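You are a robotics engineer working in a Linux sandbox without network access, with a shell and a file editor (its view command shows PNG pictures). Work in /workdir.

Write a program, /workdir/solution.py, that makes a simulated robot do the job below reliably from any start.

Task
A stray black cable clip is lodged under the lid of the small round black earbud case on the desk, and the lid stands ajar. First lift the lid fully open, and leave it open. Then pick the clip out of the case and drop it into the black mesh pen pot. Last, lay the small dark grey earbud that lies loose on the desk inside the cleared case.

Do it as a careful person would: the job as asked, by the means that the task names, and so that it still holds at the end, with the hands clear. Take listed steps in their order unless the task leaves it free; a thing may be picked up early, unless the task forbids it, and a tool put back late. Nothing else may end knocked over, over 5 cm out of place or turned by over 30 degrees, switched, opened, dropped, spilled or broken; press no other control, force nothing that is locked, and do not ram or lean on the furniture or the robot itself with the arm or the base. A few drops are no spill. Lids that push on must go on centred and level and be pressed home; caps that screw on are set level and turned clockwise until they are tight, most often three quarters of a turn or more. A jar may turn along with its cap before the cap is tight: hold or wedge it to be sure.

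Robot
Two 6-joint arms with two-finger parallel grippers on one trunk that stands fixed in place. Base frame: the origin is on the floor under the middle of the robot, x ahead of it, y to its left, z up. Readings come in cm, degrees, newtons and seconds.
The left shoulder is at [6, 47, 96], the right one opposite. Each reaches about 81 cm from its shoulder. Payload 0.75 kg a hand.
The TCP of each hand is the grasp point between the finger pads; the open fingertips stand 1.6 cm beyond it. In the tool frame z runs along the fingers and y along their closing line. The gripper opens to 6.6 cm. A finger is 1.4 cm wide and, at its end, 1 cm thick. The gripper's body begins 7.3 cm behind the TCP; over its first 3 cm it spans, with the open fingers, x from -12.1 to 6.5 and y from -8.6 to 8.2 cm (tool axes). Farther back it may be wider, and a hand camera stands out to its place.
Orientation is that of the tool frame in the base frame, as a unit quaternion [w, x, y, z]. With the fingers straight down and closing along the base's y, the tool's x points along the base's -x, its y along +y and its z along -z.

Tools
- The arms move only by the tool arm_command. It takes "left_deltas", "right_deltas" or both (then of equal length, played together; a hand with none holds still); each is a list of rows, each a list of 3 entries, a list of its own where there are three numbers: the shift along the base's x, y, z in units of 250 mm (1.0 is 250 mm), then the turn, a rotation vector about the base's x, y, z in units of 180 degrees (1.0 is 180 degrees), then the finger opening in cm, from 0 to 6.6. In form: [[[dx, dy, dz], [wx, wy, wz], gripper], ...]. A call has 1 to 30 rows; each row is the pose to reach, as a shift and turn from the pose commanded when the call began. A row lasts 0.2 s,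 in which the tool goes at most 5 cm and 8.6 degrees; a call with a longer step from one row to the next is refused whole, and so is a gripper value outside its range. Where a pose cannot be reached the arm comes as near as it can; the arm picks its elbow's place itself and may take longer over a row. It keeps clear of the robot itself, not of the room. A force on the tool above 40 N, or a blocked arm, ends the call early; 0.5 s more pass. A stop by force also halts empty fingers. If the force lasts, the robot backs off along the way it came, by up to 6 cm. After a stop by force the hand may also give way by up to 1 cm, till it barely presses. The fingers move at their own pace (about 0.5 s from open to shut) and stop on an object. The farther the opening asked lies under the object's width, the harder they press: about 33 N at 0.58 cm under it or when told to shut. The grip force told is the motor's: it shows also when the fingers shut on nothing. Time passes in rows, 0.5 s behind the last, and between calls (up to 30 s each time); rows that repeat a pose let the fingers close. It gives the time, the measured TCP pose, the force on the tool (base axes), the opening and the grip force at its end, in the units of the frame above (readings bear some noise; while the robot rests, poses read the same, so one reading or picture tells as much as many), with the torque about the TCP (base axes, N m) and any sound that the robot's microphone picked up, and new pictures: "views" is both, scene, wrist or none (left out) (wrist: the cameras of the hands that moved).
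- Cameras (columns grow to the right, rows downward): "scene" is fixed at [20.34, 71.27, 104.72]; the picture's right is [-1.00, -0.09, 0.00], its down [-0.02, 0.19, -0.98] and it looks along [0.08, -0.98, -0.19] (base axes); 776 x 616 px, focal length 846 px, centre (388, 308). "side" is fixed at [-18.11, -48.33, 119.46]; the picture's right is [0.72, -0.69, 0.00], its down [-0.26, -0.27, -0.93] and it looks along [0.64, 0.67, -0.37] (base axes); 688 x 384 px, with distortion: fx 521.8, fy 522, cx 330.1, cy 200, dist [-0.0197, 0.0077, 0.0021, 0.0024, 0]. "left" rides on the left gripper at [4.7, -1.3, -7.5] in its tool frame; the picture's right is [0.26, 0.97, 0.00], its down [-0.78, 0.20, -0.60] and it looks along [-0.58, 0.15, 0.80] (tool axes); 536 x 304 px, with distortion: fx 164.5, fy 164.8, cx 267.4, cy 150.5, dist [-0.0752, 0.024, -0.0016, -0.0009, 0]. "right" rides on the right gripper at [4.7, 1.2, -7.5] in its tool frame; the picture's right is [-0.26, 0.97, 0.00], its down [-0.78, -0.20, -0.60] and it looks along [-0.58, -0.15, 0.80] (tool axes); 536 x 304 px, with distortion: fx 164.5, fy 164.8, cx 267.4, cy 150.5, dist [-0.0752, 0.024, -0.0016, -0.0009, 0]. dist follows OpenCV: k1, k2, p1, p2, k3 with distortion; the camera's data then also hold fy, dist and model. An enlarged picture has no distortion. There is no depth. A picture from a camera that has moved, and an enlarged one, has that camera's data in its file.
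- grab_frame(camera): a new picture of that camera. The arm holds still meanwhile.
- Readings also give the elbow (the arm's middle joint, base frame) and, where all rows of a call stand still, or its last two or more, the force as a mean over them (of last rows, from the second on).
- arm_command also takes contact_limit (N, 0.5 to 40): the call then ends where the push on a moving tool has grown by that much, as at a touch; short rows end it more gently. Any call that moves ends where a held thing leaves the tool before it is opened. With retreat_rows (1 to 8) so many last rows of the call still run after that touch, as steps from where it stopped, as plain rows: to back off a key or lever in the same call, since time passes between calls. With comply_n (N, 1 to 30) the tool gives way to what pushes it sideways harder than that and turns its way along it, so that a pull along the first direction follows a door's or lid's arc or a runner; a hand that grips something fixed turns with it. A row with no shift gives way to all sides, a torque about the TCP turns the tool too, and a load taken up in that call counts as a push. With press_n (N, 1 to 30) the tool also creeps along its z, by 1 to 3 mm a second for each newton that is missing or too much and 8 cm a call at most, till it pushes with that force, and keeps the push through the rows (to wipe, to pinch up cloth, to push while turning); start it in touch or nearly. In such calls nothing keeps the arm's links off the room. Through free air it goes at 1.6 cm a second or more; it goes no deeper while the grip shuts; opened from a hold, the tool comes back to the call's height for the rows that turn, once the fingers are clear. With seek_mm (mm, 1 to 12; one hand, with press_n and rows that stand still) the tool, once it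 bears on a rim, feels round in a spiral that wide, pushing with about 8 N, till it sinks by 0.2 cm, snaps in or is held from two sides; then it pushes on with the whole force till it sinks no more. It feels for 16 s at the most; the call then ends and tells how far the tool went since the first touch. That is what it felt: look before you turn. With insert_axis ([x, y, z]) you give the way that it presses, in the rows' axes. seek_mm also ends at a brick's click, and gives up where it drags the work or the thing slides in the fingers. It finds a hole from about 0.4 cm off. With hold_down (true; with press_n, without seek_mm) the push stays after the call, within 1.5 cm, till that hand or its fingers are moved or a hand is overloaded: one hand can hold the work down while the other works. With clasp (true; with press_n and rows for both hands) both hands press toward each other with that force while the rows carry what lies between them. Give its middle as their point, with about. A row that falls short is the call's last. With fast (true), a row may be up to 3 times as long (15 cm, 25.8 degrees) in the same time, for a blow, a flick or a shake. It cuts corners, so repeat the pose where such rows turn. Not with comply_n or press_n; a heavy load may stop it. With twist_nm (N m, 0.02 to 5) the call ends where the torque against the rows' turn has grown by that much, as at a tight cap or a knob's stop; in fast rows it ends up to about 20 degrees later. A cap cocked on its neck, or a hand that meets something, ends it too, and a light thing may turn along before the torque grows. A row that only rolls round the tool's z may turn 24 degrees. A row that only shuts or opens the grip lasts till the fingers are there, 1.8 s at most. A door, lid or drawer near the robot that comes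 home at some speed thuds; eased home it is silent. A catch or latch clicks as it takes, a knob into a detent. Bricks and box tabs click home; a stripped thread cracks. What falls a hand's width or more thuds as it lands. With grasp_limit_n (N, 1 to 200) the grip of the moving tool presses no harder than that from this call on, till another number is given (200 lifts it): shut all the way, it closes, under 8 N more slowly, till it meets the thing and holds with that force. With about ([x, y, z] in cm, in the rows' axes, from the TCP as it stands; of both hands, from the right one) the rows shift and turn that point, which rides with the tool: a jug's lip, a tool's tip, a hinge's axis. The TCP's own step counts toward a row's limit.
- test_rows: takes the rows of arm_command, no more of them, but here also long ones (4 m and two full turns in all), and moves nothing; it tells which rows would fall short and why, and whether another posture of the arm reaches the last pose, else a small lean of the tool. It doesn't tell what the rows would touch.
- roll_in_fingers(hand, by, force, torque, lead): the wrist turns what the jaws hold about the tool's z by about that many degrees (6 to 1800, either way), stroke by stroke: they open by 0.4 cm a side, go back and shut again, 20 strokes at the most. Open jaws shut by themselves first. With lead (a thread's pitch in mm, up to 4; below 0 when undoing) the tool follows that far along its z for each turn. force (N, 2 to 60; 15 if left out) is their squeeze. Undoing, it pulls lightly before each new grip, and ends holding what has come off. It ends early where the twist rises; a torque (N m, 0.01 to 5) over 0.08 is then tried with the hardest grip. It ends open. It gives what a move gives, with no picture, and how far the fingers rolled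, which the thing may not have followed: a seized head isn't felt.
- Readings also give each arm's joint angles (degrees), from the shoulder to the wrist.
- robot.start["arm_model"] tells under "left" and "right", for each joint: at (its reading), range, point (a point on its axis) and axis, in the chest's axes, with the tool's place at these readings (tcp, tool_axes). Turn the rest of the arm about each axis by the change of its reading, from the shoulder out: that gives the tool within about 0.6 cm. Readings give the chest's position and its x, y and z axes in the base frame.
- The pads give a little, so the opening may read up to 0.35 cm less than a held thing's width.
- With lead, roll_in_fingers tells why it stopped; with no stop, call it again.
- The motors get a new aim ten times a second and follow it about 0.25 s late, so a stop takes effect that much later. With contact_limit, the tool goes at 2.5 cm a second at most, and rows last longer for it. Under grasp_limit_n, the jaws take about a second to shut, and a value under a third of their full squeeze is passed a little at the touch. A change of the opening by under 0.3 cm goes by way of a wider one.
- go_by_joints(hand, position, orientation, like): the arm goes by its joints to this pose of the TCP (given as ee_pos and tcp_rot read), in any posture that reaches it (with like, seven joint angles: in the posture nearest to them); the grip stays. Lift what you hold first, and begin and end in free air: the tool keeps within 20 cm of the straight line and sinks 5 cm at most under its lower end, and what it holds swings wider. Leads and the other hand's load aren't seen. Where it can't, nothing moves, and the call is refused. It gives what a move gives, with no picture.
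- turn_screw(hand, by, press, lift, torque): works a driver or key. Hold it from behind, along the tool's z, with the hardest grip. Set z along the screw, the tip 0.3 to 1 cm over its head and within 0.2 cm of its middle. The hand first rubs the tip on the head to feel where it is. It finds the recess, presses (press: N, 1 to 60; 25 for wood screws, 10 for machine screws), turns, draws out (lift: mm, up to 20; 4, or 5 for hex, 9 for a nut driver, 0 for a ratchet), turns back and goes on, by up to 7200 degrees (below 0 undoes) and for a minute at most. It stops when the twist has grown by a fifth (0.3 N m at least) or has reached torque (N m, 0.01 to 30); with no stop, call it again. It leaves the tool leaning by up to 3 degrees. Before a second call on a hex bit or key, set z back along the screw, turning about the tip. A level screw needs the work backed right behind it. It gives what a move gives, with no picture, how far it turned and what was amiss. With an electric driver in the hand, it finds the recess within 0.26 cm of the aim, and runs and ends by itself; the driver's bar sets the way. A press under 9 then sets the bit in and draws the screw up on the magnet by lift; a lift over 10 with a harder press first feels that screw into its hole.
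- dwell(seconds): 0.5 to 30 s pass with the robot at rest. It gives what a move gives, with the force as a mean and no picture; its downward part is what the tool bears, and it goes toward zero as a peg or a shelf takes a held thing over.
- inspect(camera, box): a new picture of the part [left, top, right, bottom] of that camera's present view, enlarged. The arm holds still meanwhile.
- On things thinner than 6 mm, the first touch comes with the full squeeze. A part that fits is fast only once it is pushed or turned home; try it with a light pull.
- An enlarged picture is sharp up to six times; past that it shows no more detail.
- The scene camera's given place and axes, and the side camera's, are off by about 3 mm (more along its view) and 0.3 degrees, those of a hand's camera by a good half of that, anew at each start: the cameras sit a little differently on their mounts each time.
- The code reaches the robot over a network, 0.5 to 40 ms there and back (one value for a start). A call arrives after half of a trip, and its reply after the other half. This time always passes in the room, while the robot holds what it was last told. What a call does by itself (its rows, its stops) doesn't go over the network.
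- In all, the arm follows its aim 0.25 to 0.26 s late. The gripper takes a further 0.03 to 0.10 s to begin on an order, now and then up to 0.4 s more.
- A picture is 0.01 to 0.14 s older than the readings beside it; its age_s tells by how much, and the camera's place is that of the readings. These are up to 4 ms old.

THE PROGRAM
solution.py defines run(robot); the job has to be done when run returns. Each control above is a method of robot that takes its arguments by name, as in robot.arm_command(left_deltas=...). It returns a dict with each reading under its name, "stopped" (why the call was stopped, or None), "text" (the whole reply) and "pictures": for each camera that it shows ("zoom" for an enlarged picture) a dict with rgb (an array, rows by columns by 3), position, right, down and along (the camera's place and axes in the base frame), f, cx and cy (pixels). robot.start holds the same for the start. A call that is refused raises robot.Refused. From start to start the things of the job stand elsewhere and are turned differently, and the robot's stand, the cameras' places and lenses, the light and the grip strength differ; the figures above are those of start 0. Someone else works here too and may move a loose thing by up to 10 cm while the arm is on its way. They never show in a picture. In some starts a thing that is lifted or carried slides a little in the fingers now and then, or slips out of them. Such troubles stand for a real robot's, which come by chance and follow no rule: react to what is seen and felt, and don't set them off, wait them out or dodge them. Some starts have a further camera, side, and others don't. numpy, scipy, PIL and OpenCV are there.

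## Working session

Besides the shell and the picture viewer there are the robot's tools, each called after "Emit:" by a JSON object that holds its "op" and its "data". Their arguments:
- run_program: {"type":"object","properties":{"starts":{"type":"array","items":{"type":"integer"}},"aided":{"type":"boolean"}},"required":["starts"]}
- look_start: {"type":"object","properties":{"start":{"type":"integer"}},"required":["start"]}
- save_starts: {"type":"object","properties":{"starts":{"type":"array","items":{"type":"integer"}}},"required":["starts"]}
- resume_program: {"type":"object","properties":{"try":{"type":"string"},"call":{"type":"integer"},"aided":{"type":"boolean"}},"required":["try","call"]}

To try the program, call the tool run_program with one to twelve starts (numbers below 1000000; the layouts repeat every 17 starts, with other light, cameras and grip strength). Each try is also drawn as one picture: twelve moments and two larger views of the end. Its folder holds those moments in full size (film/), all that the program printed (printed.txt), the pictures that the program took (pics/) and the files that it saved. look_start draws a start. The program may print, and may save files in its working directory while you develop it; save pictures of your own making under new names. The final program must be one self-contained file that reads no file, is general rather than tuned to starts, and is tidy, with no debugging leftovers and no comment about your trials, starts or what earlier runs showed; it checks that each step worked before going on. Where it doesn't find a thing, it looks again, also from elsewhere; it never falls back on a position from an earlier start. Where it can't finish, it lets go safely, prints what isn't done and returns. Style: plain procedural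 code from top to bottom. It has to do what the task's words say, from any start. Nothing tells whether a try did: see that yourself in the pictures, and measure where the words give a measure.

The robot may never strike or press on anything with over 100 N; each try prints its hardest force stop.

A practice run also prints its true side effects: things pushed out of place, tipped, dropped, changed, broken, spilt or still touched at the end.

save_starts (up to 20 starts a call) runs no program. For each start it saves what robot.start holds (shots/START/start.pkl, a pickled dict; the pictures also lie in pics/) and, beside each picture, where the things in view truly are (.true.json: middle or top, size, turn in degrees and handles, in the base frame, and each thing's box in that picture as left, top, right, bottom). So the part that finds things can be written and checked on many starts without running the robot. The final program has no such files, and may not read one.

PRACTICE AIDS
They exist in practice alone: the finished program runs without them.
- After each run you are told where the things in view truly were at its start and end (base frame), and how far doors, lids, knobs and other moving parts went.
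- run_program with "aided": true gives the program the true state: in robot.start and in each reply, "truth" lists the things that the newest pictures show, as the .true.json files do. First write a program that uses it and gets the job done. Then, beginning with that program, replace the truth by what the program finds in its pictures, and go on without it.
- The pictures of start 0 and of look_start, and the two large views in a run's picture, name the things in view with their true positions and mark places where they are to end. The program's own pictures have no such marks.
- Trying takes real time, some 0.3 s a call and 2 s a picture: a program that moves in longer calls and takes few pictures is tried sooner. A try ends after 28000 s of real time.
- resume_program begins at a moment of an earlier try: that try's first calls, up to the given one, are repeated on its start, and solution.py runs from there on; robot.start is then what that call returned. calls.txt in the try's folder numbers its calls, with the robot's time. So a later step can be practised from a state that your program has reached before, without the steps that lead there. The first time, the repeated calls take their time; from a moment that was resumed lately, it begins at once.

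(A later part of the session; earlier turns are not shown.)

```bash
cd /workdir && sed -n 1,400p solution.py
```

```text
"""Lift the earbud case's lid, drop the stray clip into the pen pot, lay the earbud in the case.

Lengths are in cm. A pose is (the point between the fingertips, the tool's rotation matrix).
The hand's camera finds each thing by its outline. Every such measurement also corrects the
model of the arm, whose readings are some degrees off (an iterated Kalman filter).
"""
from contextlib import suppress
from itertools import product
from types import SimpleNamespace

import cv2
import numpy as np
from scipy.spatial.transform import Rotation

DEG = np.pi / 180
UP = np.array([0.0, 0.0, 1.0])
DOWNWARD = np.diag([-1.0, 1.0, -1.0])

# The workplace and the shapes of the things.
DESK, DESK_FRONT, SHELF_SETBACK = 75.3, (22, 34), 37.5
SEARCH_PLACES = ((40, 10), (52, 8), (32, 4), (42, -12), (44, 28), (54, 20), (31, 24), (54, -8))
CASE_FLOOR = DESK + 0.8
CASE_RADIUS, CASE_HEIGHT = 3.49, 1.24
HINGE = np.array([3.4, 0.0, 1.3])
LID_PROFILE = ((3.48, 0), (3.29, 0.68), (2.9, 0.98), (2, 1.38), (1, 1.56), (0, 1.64))
LID_OPEN = 100 * DEG
POT_RADIUS, POT_HEIGHT = 4.08, 9.8
HOLLOW = {"case": (2.65, 0.8, CASE_HEIGHT), "pot": (3.35, 0.4, POT_HEIGHT)}  # clear radius, floor, mouth
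SIZE = {"clip": (1.1, 3.0, 0.6), "earbud": (1.6, 2.0, 0.7)}

# The arm and the hand. A finger's section is (distance from its tip, x from, x to, y from, y to).
MOVING_JOINTS = [0, 1, 3, 4, 5, 6]
SAG_PER_CM = np.array([0, 0.029, 0.016, 0.05, 0.038, 0]) * DEG
DEAD_BAND = np.array([0.18, 0.4, 0.2, 0.12, 0.14, 0.19]) * DEG
NEGLIGIBLE = np.array([0.1, 0.08, 0.18, 0.25, 0.25, 0.4]) * DEG
TIP, WRIST = 1.6, 21.6
FINGER = np.array([(0, -0.52, 0.52, -0.03, 0.04), (2.5, -1.44, 0.97, 0.2, 1.25),
                   (4.7, -2.5, 1.6, 0.4, 2.3), (6.1, -3.4, 2.5, 0.5, 2.5), (8.6, -2.9, 1.8, 0.5, 2.5)])

# Where the filter's state keeps what. A thing is (x, y, z, yaw, tilt of it or its lid, swell of its outline).
OFFSETS, SHIFT, LEAN, MOUNT = slice(0, 6), slice(6, 9), slice(9, 12), slice(12, 15)
SLOT = {name: slice(15 + 6 * i, 21 + 6 * i) for i, name in enumerate(("case", "pot", "earbud", "clip"))}
UNKNOWN = np.array([5, 5, 0.02, 1, 0.4, 0.015])

# How far round a guess and in what steps a thing's outline is tried, how true to shape it is,
# and the share of it that must show for the thing to count as seen in its old place or in a new one.
FITTING = {"case": (1.2, 0.3, 0.025, 0.45, 0.65), "pot": (2.4, 0.3, 0.06, 0.38, 0.65),
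           "earbud": (1.2, 0.15, 0.025, 0.45, 0.92), "clip": (1.2, 0.15, 0.025, 0.45, 0.92)}

# The cost from which on a pose is too cramped or too far off to try.
HOPELESS = 16

job = SimpleNamespace()


# ---------------------------------------------------------------- geometry

def turn(vector):
    return cv2.Rodrigues(np.array(vector, float))[0]


def turn_of(matrix):
    return cv2.Rodrigues(matrix)[0].ravel()


def aim(yaw, pitch, side=0.0):
    """The tool's rotation: fingers down, tipped forward by pitch and sideways by side, then turned."""
    return turn([0, 0, yaw]) @ turn([side, 0, 0]) @ turn([0, -pitch, 0]) @ DOWNWARD


def backed(pose, distance):
    """The pose drawn back along the fingers."""
    return pose[0] - distance * pose[1][:, 2], pose[1]


def lathe(profile, count=48):
    """Points on level circles, each given as (radius, height)."""
    angles = np.linspace(0, 2 * np.pi, count, endpoint=False)
    return np.vstack([np.c_[r * np.cos(angles), r * np.sin(angles), np.full(count, h)] for r, h in profile])


def pebble(half, roundness):
    """A box with rounded edges, as points on its surface."""
    ball = lathe([(np.cos(a), np.sin(a)) for a in np.linspace(-1.5, 1.5, 11)], 40)
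    return np.sign(ball) * np.abs(ball) ** roundness * half


def block(*spans, gap=1.5):
    """A grid of points that fills a box."""
    return np.array(list(product(*(np.linspace(a, b, int((b - a) / gap) + 2) for a, b in spans))))


RIM = lathe([(CASE_RADIUS, CASE_HEIGHT)])
LID = lathe(LID_PROFILE) - [HINGE[0], 0, 0]
POT = [lathe([(4.02, 0), (4.02, 1.1)]), lathe([(3.9, 9.13), (POT_RADIUS, 9.3), (POT_RADIUS, 9.6), (3.9, POT_HEIGHT)])]
EARBUD = pebble([0.89, 1.09, 0.42], 0.61) + [0, 0, 0.4]
CLIP = pebble([0.55, 1.5, 0.3], 0.25)


def solids(name, thing):
    """The convex parts of a thing, as points in the base frame."""
    tilt = turn([0, thing[4], 0])
    if name == "case":
        parts = [RIM, HINGE + LID @ tilt.T]
    elif name == "clip":
        rolled = CLIP @ tilt.T
        parts = [rolled - rolled[:, 2].min() * UP]
    else:
        parts = POT if name == "pot" else [EARBUD]
    return [thing[:3] + part @ turn(thing[3] * UP).T for part in parts]


def fingers(opening, stations):
    """Both fingers' corners at these distances from their tips, in the tool frame."""
    sections = zip(stations, *(np.interp(stations, FINGER[:, 0], column) for column in FINGER.T[1:]))
    one = np.array([(x, y + opening / 2, -s) for s, *ends in sections for x in ends[:2] for y in ends[2:]])
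    return [one, one * [1, -1, 1]]


def where(name):
    return job.belief[SLOT[name]].copy()


# ---------------------------------------------------------------- the arm's model

def forward(angles, belief=None):
    """Pose and Jacobian at these joint readings: as read, or as they truly are by a belief."""
    if belief is not None:
        place, axes, jacobian = forward(angles + belief[OFFSETS])
        lean = turn(belief[LEAN])
        return job.shoulder + lean @ (place - job.shoulder) + belief[SHIFT], lean @ axes, jacobian
    axes, shift, points, directions = np.eye(3), np.zeros(3), [], []
    for point, axis, angle in zip(job.points, job.axes, angles - job.rest):
        points.append(axes @ point + shift)
        directions.append(axes @ axis)
        axes = axes @ turn(axis * angle)
        shift = points[-1] - axes @ point
    place, directions = axes @ job.rest_pose[0] + shift, np.array(directions)
    return place, axes @ job.rest_pose[1], np.c_[np.cross(directions, place - np.array(points)), directions].T


def inverse(pose, angles, belief=None):
    """The joint readings near these that give the pose, or None."""
    for _ in range(40):
        place, axes, jacobian = forward(angles, belief)
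        error = np.r_[pose[0] - place, turn_of(pose[1] @ axes.T)]
        if np.abs(error * [1, 1, 1, 20, 20, 20]).max() < 0.003:
            return angles
        step = np.linalg.lstsq(jacobian, error, rcond=None)[0]
        angles = angles + step * min(1, 0.4 / np.abs(step).max())
    return None


def comfortable(angles):
    """Whether the joints keep off their limits and the wrist off its stretched position."""
    return angles is not None and angles[4] > 15 * DEG and np.all(
        (angles > job.limits[:, 0] + 5 * DEG) & (angles < job.limits[:, 1] - 5 * DEG))


def posture(pose):
    """The joint readings for a pose with the wrist bent the usual way, or None."""
    angles = inverse(pose, job.rest, job.belief)
    if angles is not None and angles[4] < 0:
        angles = inverse(pose, angles * [1, 1, 1, 1, -1, 1] + [0, 0, 0, np.pi, 0, np.pi], job.belief)
    return None if angles is None else (angles + np.pi) % (2 * np.pi) - np.pi


def stretch(pose):
    """How far the wrist is from the shoulder."""
    return np.linalg.norm(backed(pose, WRIST)[0] - job.shoulder)


def pose_now():
    return forward(job.angles, job.belief)[:2]


def pose_read(reply, hand):
    axes = Rotation.from_quat(np.roll(reply[hand + "_tcp_rot"], -1)).as_matrix()
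    return np.array(reply[hand + "_ee_pos"]) + TIP * axes[:, 2], axes


def camera_read(picture):
    axes = Rotation.from_matrix(np.c_[picture["right"], picture["down"], picture["along"]]).as_matrix()
    return np.array(picture["position"]), axes


def note(reply):
    """Take over the joint readings, refined by the finer reading of the hand's place."""
    angles = np.radians(reply[job.hand + "_joint angles"])[MOVING_JOINTS]
    place, _, jacobian = forward(angles)
    job.angles = angles + np.linalg.pinv(jacobian[:3]) @ (pose_read(reply, job.hand)[0] - place)
    job.opening = reply[job.hand + "_opening"]


def take_arm(hand):
    """Work with this arm from now on, knowing nothing yet of its errors or of the things."""
    start = job.robot.start
    model, chest, frame = start["arm_model"][hand], np.array(start["chest position"]), np.array(start["chest axes"])
    job.hand, job.grip, job.known, job.missed = hand, 6.6, set(), []
    job.rest, job.limits = np.radians(model["at"])[MOVING_JOINTS], np.radians(model["range"])[MOVING_JOINTS]
    job.points = np.array(model["point"])[MOVING_JOINTS] @ frame + chest
    job.axes = np.array(model["axis"])[MOVING_JOINTS] @ frame
    job.axes /= np.linalg.norm(job.axes, axis=1)[:, None]
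    job.shoulder = job.points[1]
    axes = Rotation.from_matrix((np.array(model["tool_axes"]) @ frame).T).as_matrix()
    job.rest_pose = np.array(model["tcp"]) @ frame + chest + TIP * axes[:, 2], axes
    lens, view = camera_read(start["pictures"][hand])
    job.lens, job.view, job.optics = axes.T @ (lens - job.rest_pose[0]), axes.T @ view, start["pictures"][hand]
    job.body = np.vstack([block((-3, 2.4), (-8.2, 8.2), (-11.6, -8.6)), block((-12, -3), (-2.4, 2.4), (-15.5, -10.6)),
                          block((2.5, 6.6), job.lens[1] + np.array([-1.3, 1.3]), (-11, -8.5)),
                          block((-3.3, 3.3), (-3.3, 3.3), (-25, -12), gap=2.5)])

    job.belief = np.zeros(SLOT["clip"].stop)
    job.belief[MOUNT] = -0.35, 0, -0.05
    job.belief[SLOT["case"]][4] = 25 * DEG
    spread = np.diag(np.r_[np.array([1, 1, 1.5, 3.5, 3.5, 3.5]) * DEG, [1] * 3, [1 * DEG] * 3, [0.18] * 3,
                           np.tile(UNKNOWN, len(SLOT))] ** 2)
    slope = slopes(lambda belief: forward(job.rest, belief)[0], job.belief, range(MOUNT.start))
    job.spread = np.linalg.inv(np.linalg.inv(spread) + slope.T @ slope / 0.4 ** 2)
    job.slack = np.zeros(6)
    note(job.robot.dwell(seconds=0.5))
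    job.seen_at = job.angles


# ---------------------------------------------------------------- moving

def row(start, pose, grip):
    """One row of arm_command, which moves the TCP rather than the fingertips."""
    shift = backed(pose, TIP)[0] - backed(start, TIP)[0]
    return [(shift / 25).tolist(), (turn_of(pose[1] @ start[1].T) / np.pi).tolist(), float(grip)]


def command(rows, **options):
    reply = job.robot.arm_command(**{job.hand + "_deltas": rows}, **options)
    note(reply)
    return reply


def softness(angles):
    """How far each joint sags under the hand's weight, and its dead band to either side."""
    _, axes, jacobian = forward(angles)
    sag = SAG_PER_CM * (jacobian[2] + np.cross(jacobian[3:].T, -14 * axes[:, 2])[:, 2])
    return sag, DEAD_BAND + np.abs(sag) / 2


def commanded(angles, slack):
    """The pose to ask for so that the joints come to these readings; slack is -1 to 1 in the dead band."""
    sag, band = softness(angles)
    return forward(angles + sag + slack * band)


def follow(route):
    """Run along joint readings. A joint that turns back is first led through its dead band."""
    route = route + route[-1:]
    for first in range(0, len(route), 30):
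        start, rows = commanded(job.angles, job.slack), []
        slack, anchor, taut_from, way = job.slack, job.angles, job.angles, np.zeros(6)
        for angles in route[first:first + 30]:
            moving = np.abs(angles - anchor) > NEGLIGIBLE
            new_way = np.where(moving, np.sign(angles - anchor), way)
            taut_from = np.where(new_way != way, anchor + (0.12 * new_way - 3 * way) * DEG, taut_from)
            anchor, way = np.where(moving, angles, anchor), new_way
            slack = np.where(way != 0, way * np.maximum(way * slack, 0.8), slack)
            rows.append(row(start, commanded(angles, slack), job.grip))
        reply = command(rows)
        slack = np.clip(slack + (angles - job.angles) / softness(angles)[1], -1, 1)
        job.slack = np.where(way * (job.angles - taut_from) > 0, way, slack)
        if reply["stopped"]:
            return False
    return True


def eased(count):
    """Shares of a way that start and end slowly; no step is longer than 1 / count."""
    return (1 - np.cos(np.linspace(0, np.pi, int(count * np.pi / 2) + 2)[1:])) / 2


def trace(angles, poses):
    """Joint readings that lead on from these through the poses, or None."""
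    route = [angles]
    for pose in poses:
        route.append(inverse(pose, route[-1], job.belief))
        if route[-1] is None:
            return None
    return route[1:]


def straight(angles, goal, pace=2.0):
    """Joint readings along a straight line to the goal, at most pace apart, or None."""
    place, axes, _ = forward(angles, job.belief)
    shift, spin = goal[0] - place, turn_of(goal[1] @ axes.T)
    shares = eased(max(np.linalg.norm(shift) / pace, np.linalg.norm(spin) / (4 * DEG)))
    return trace(angles, [(place + share * shift, turn(share * spin) @ axes) for share in shares])


def swing(start, end):
    """Joint readings that change evenly from one posture to another."""
    poses = [forward(angles) for angles in np.linspace(start, end, 9)]
    count = 8 * max(max(np.linalg.norm(a[0] - b[0]) / 2.2, np.linalg.norm(turn_of(a[1] @ b[1].T)) / (4.5 * DEG))
                    for a, b in zip(poses, poses[1:]))
    return [start + share * (end - start) for share in eased(count)]


def move(goal, pace=2.0):
    route = straight(job.angles, goal, pace)
    return route is not None and follow(route)


def set_grip(opening, force=200):
    job.grip = opening
    command([[[0, 0, 0], [0, 0, 0], float(opening)]] * 3, grasp_limit_n=force)


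def park(hand):
    """Take an idle hand aside, in front of its own shoulder."""
    here = pose_read(job.robot.dwell(seconds=0.5), hand)
    shift = np.array([24, 40 if hand == "left" else -40, DESK + 32]) - here[0]
    rows = [row(here, (here[0] + share * shift, here[1]), 6.6) for share in eased(np.linalg.norm(shift) / 4)]
    job.robot.arm_command(**{hand + "_deltas": rows})


# ---------------------------------------------------------------- keeping clear

def clearance(pose, opening, touching=()):
    """The hand's least distance from anything; the fingers may touch what is named."""
    tips = np.vstack(fingers(opening, np.arange(0, 8.7, 0.6)))
    tips = np.vstack([tips, (tips + np.roll(tips, 2, axis=0)) / 2])
    points = pose[0] + np.vstack([tips, job.body]) @ pose[1].T
    x, y, z = points.T
    gaps = {"desk": z - DESK, "shelf": np.maximum(job.front + SHELF_SETBACK - x, 83 - z),
            "stand": np.maximum(x - 20.5, z - 83.5), "laptop": np.maximum(41 - y, np.minimum(z - DESK - 2, 50 - x))}
    if "pot" in job.known:
        off = np.hypot(*(points[:, :2] - where("pot")[:2]).T) - POT_RADIUS
        gaps["pot"] = np.maximum(off, z - DESK - POT_HEIGHT)
        gaps["pot wall"] = np.maximum(np.abs(off + 0.2) - 0.2, z - DESK - POT_HEIGHT)
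    if "case" in job.known:
        case = where("case")
        local = (points - case[:3]) @ turn(case[3] * UP)
        off = np.hypot(*local.T[:2]) - CASE_RADIUS
        gaps["case"] = np.maximum(off, local[:, 2] - CASE_HEIGHT)
        gaps["rim"] = np.maximum(np.abs(off + 0.2) - 0.2, local[:, 2] - CASE_HEIGHT)
        local = (local - HINGE) @ turn([0, case[4], 0]) + [HINGE[0], 0, 0]
        dome = np.linalg.norm(local + 5.06 * UP, axis=1) - 6.7
        gaps["lid"] = np.maximum.reduce([np.hypot(*local.T[:2]) - CASE_RADIUS, -local[:, 2], dome])
    return min(gap[len(tips) if name in touching else 0:].min() for name, gap in gaps.items())


def times_missed(pose):
    """How often an approach much like this one has been broken off."""
    return sum(np.linalg.norm(pose[0] - place) < 1.5 and np.linalg.norm(turn_of(pose[1] @ axes.T)) < 20 * DEG
               for place, axes in job.missed)


def choose(options, touching=(), room=1.5):
    """Of (cost, poses, opening, ...), the one that best keeps clear and in easy reach, or None."""
    costs = [cost + max(0, max(map(stretch, poses)) - 54) ** 2 / 6 + 1.5 * times_missed(poses[-1])
             for cost, poses, *_ in options]
    best, least = None, HOPELESS
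    for index in np.argsort(costs):
        if costs[index] >= least:
            break
        poses, opening = options[index][1:3]
        gap = min(clearance(pose, opening, touching) for pose in poses)
        cost = costs[index] + 8 * max(0, 1 - gap / room) ** 2
        if gap > 0.15 and cost < least and all(comfortable(posture(pose)) for pose in poses):
            best, least = (cost, *options[index][1:]), cost
    return best


def raised(pose, level):
    """The pose drawn up and back to at least this height over the desk."""
    way = UP - pose[1][:, 2]
    return pose[0] + way / way[2] * max(0, DESK + level - pose[0][2]), pose[1]


def travel(goal, lowest=0):
    """Go to a pose through free air, by the lowest way that keeps clear."""
    opening = max(job.grip, job.opening)
    wanted = min(2, clearance(pose_now(), opening) - 0.1, clearance(goal, opening) - 0.1)
    best, widest = None, min(wanted, 0.5) - 0.01
    for level in np.unique(np.maximum(lowest, (0, 6, 10, 14, 18, 23))):
        rise, over = straight(job.angles, raised(pose_now(), level)), posture(raised(goal, level))
        sink = straight(over, goal) if comfortable(over) else None
        if rise and sink:
            route = rise + swing(rise[-1], over) + sink
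            gap = min(clearance(forward(angles, job.belief), opening) for angles in route)
            if gap > widest:
                best, widest = route, gap
            if gap >= wanted:
                break
    return best is not None and follow(best) and pot_stayed()


# ---------------------------------------------------------------- seeing

def camera(angles, belief):
    """The place and axes of the hand's camera."""
    place, axes, _ = forward(angles, belief)
    return place + axes @ (job.lens + belief[MOUNT]), axes @ job.view
```

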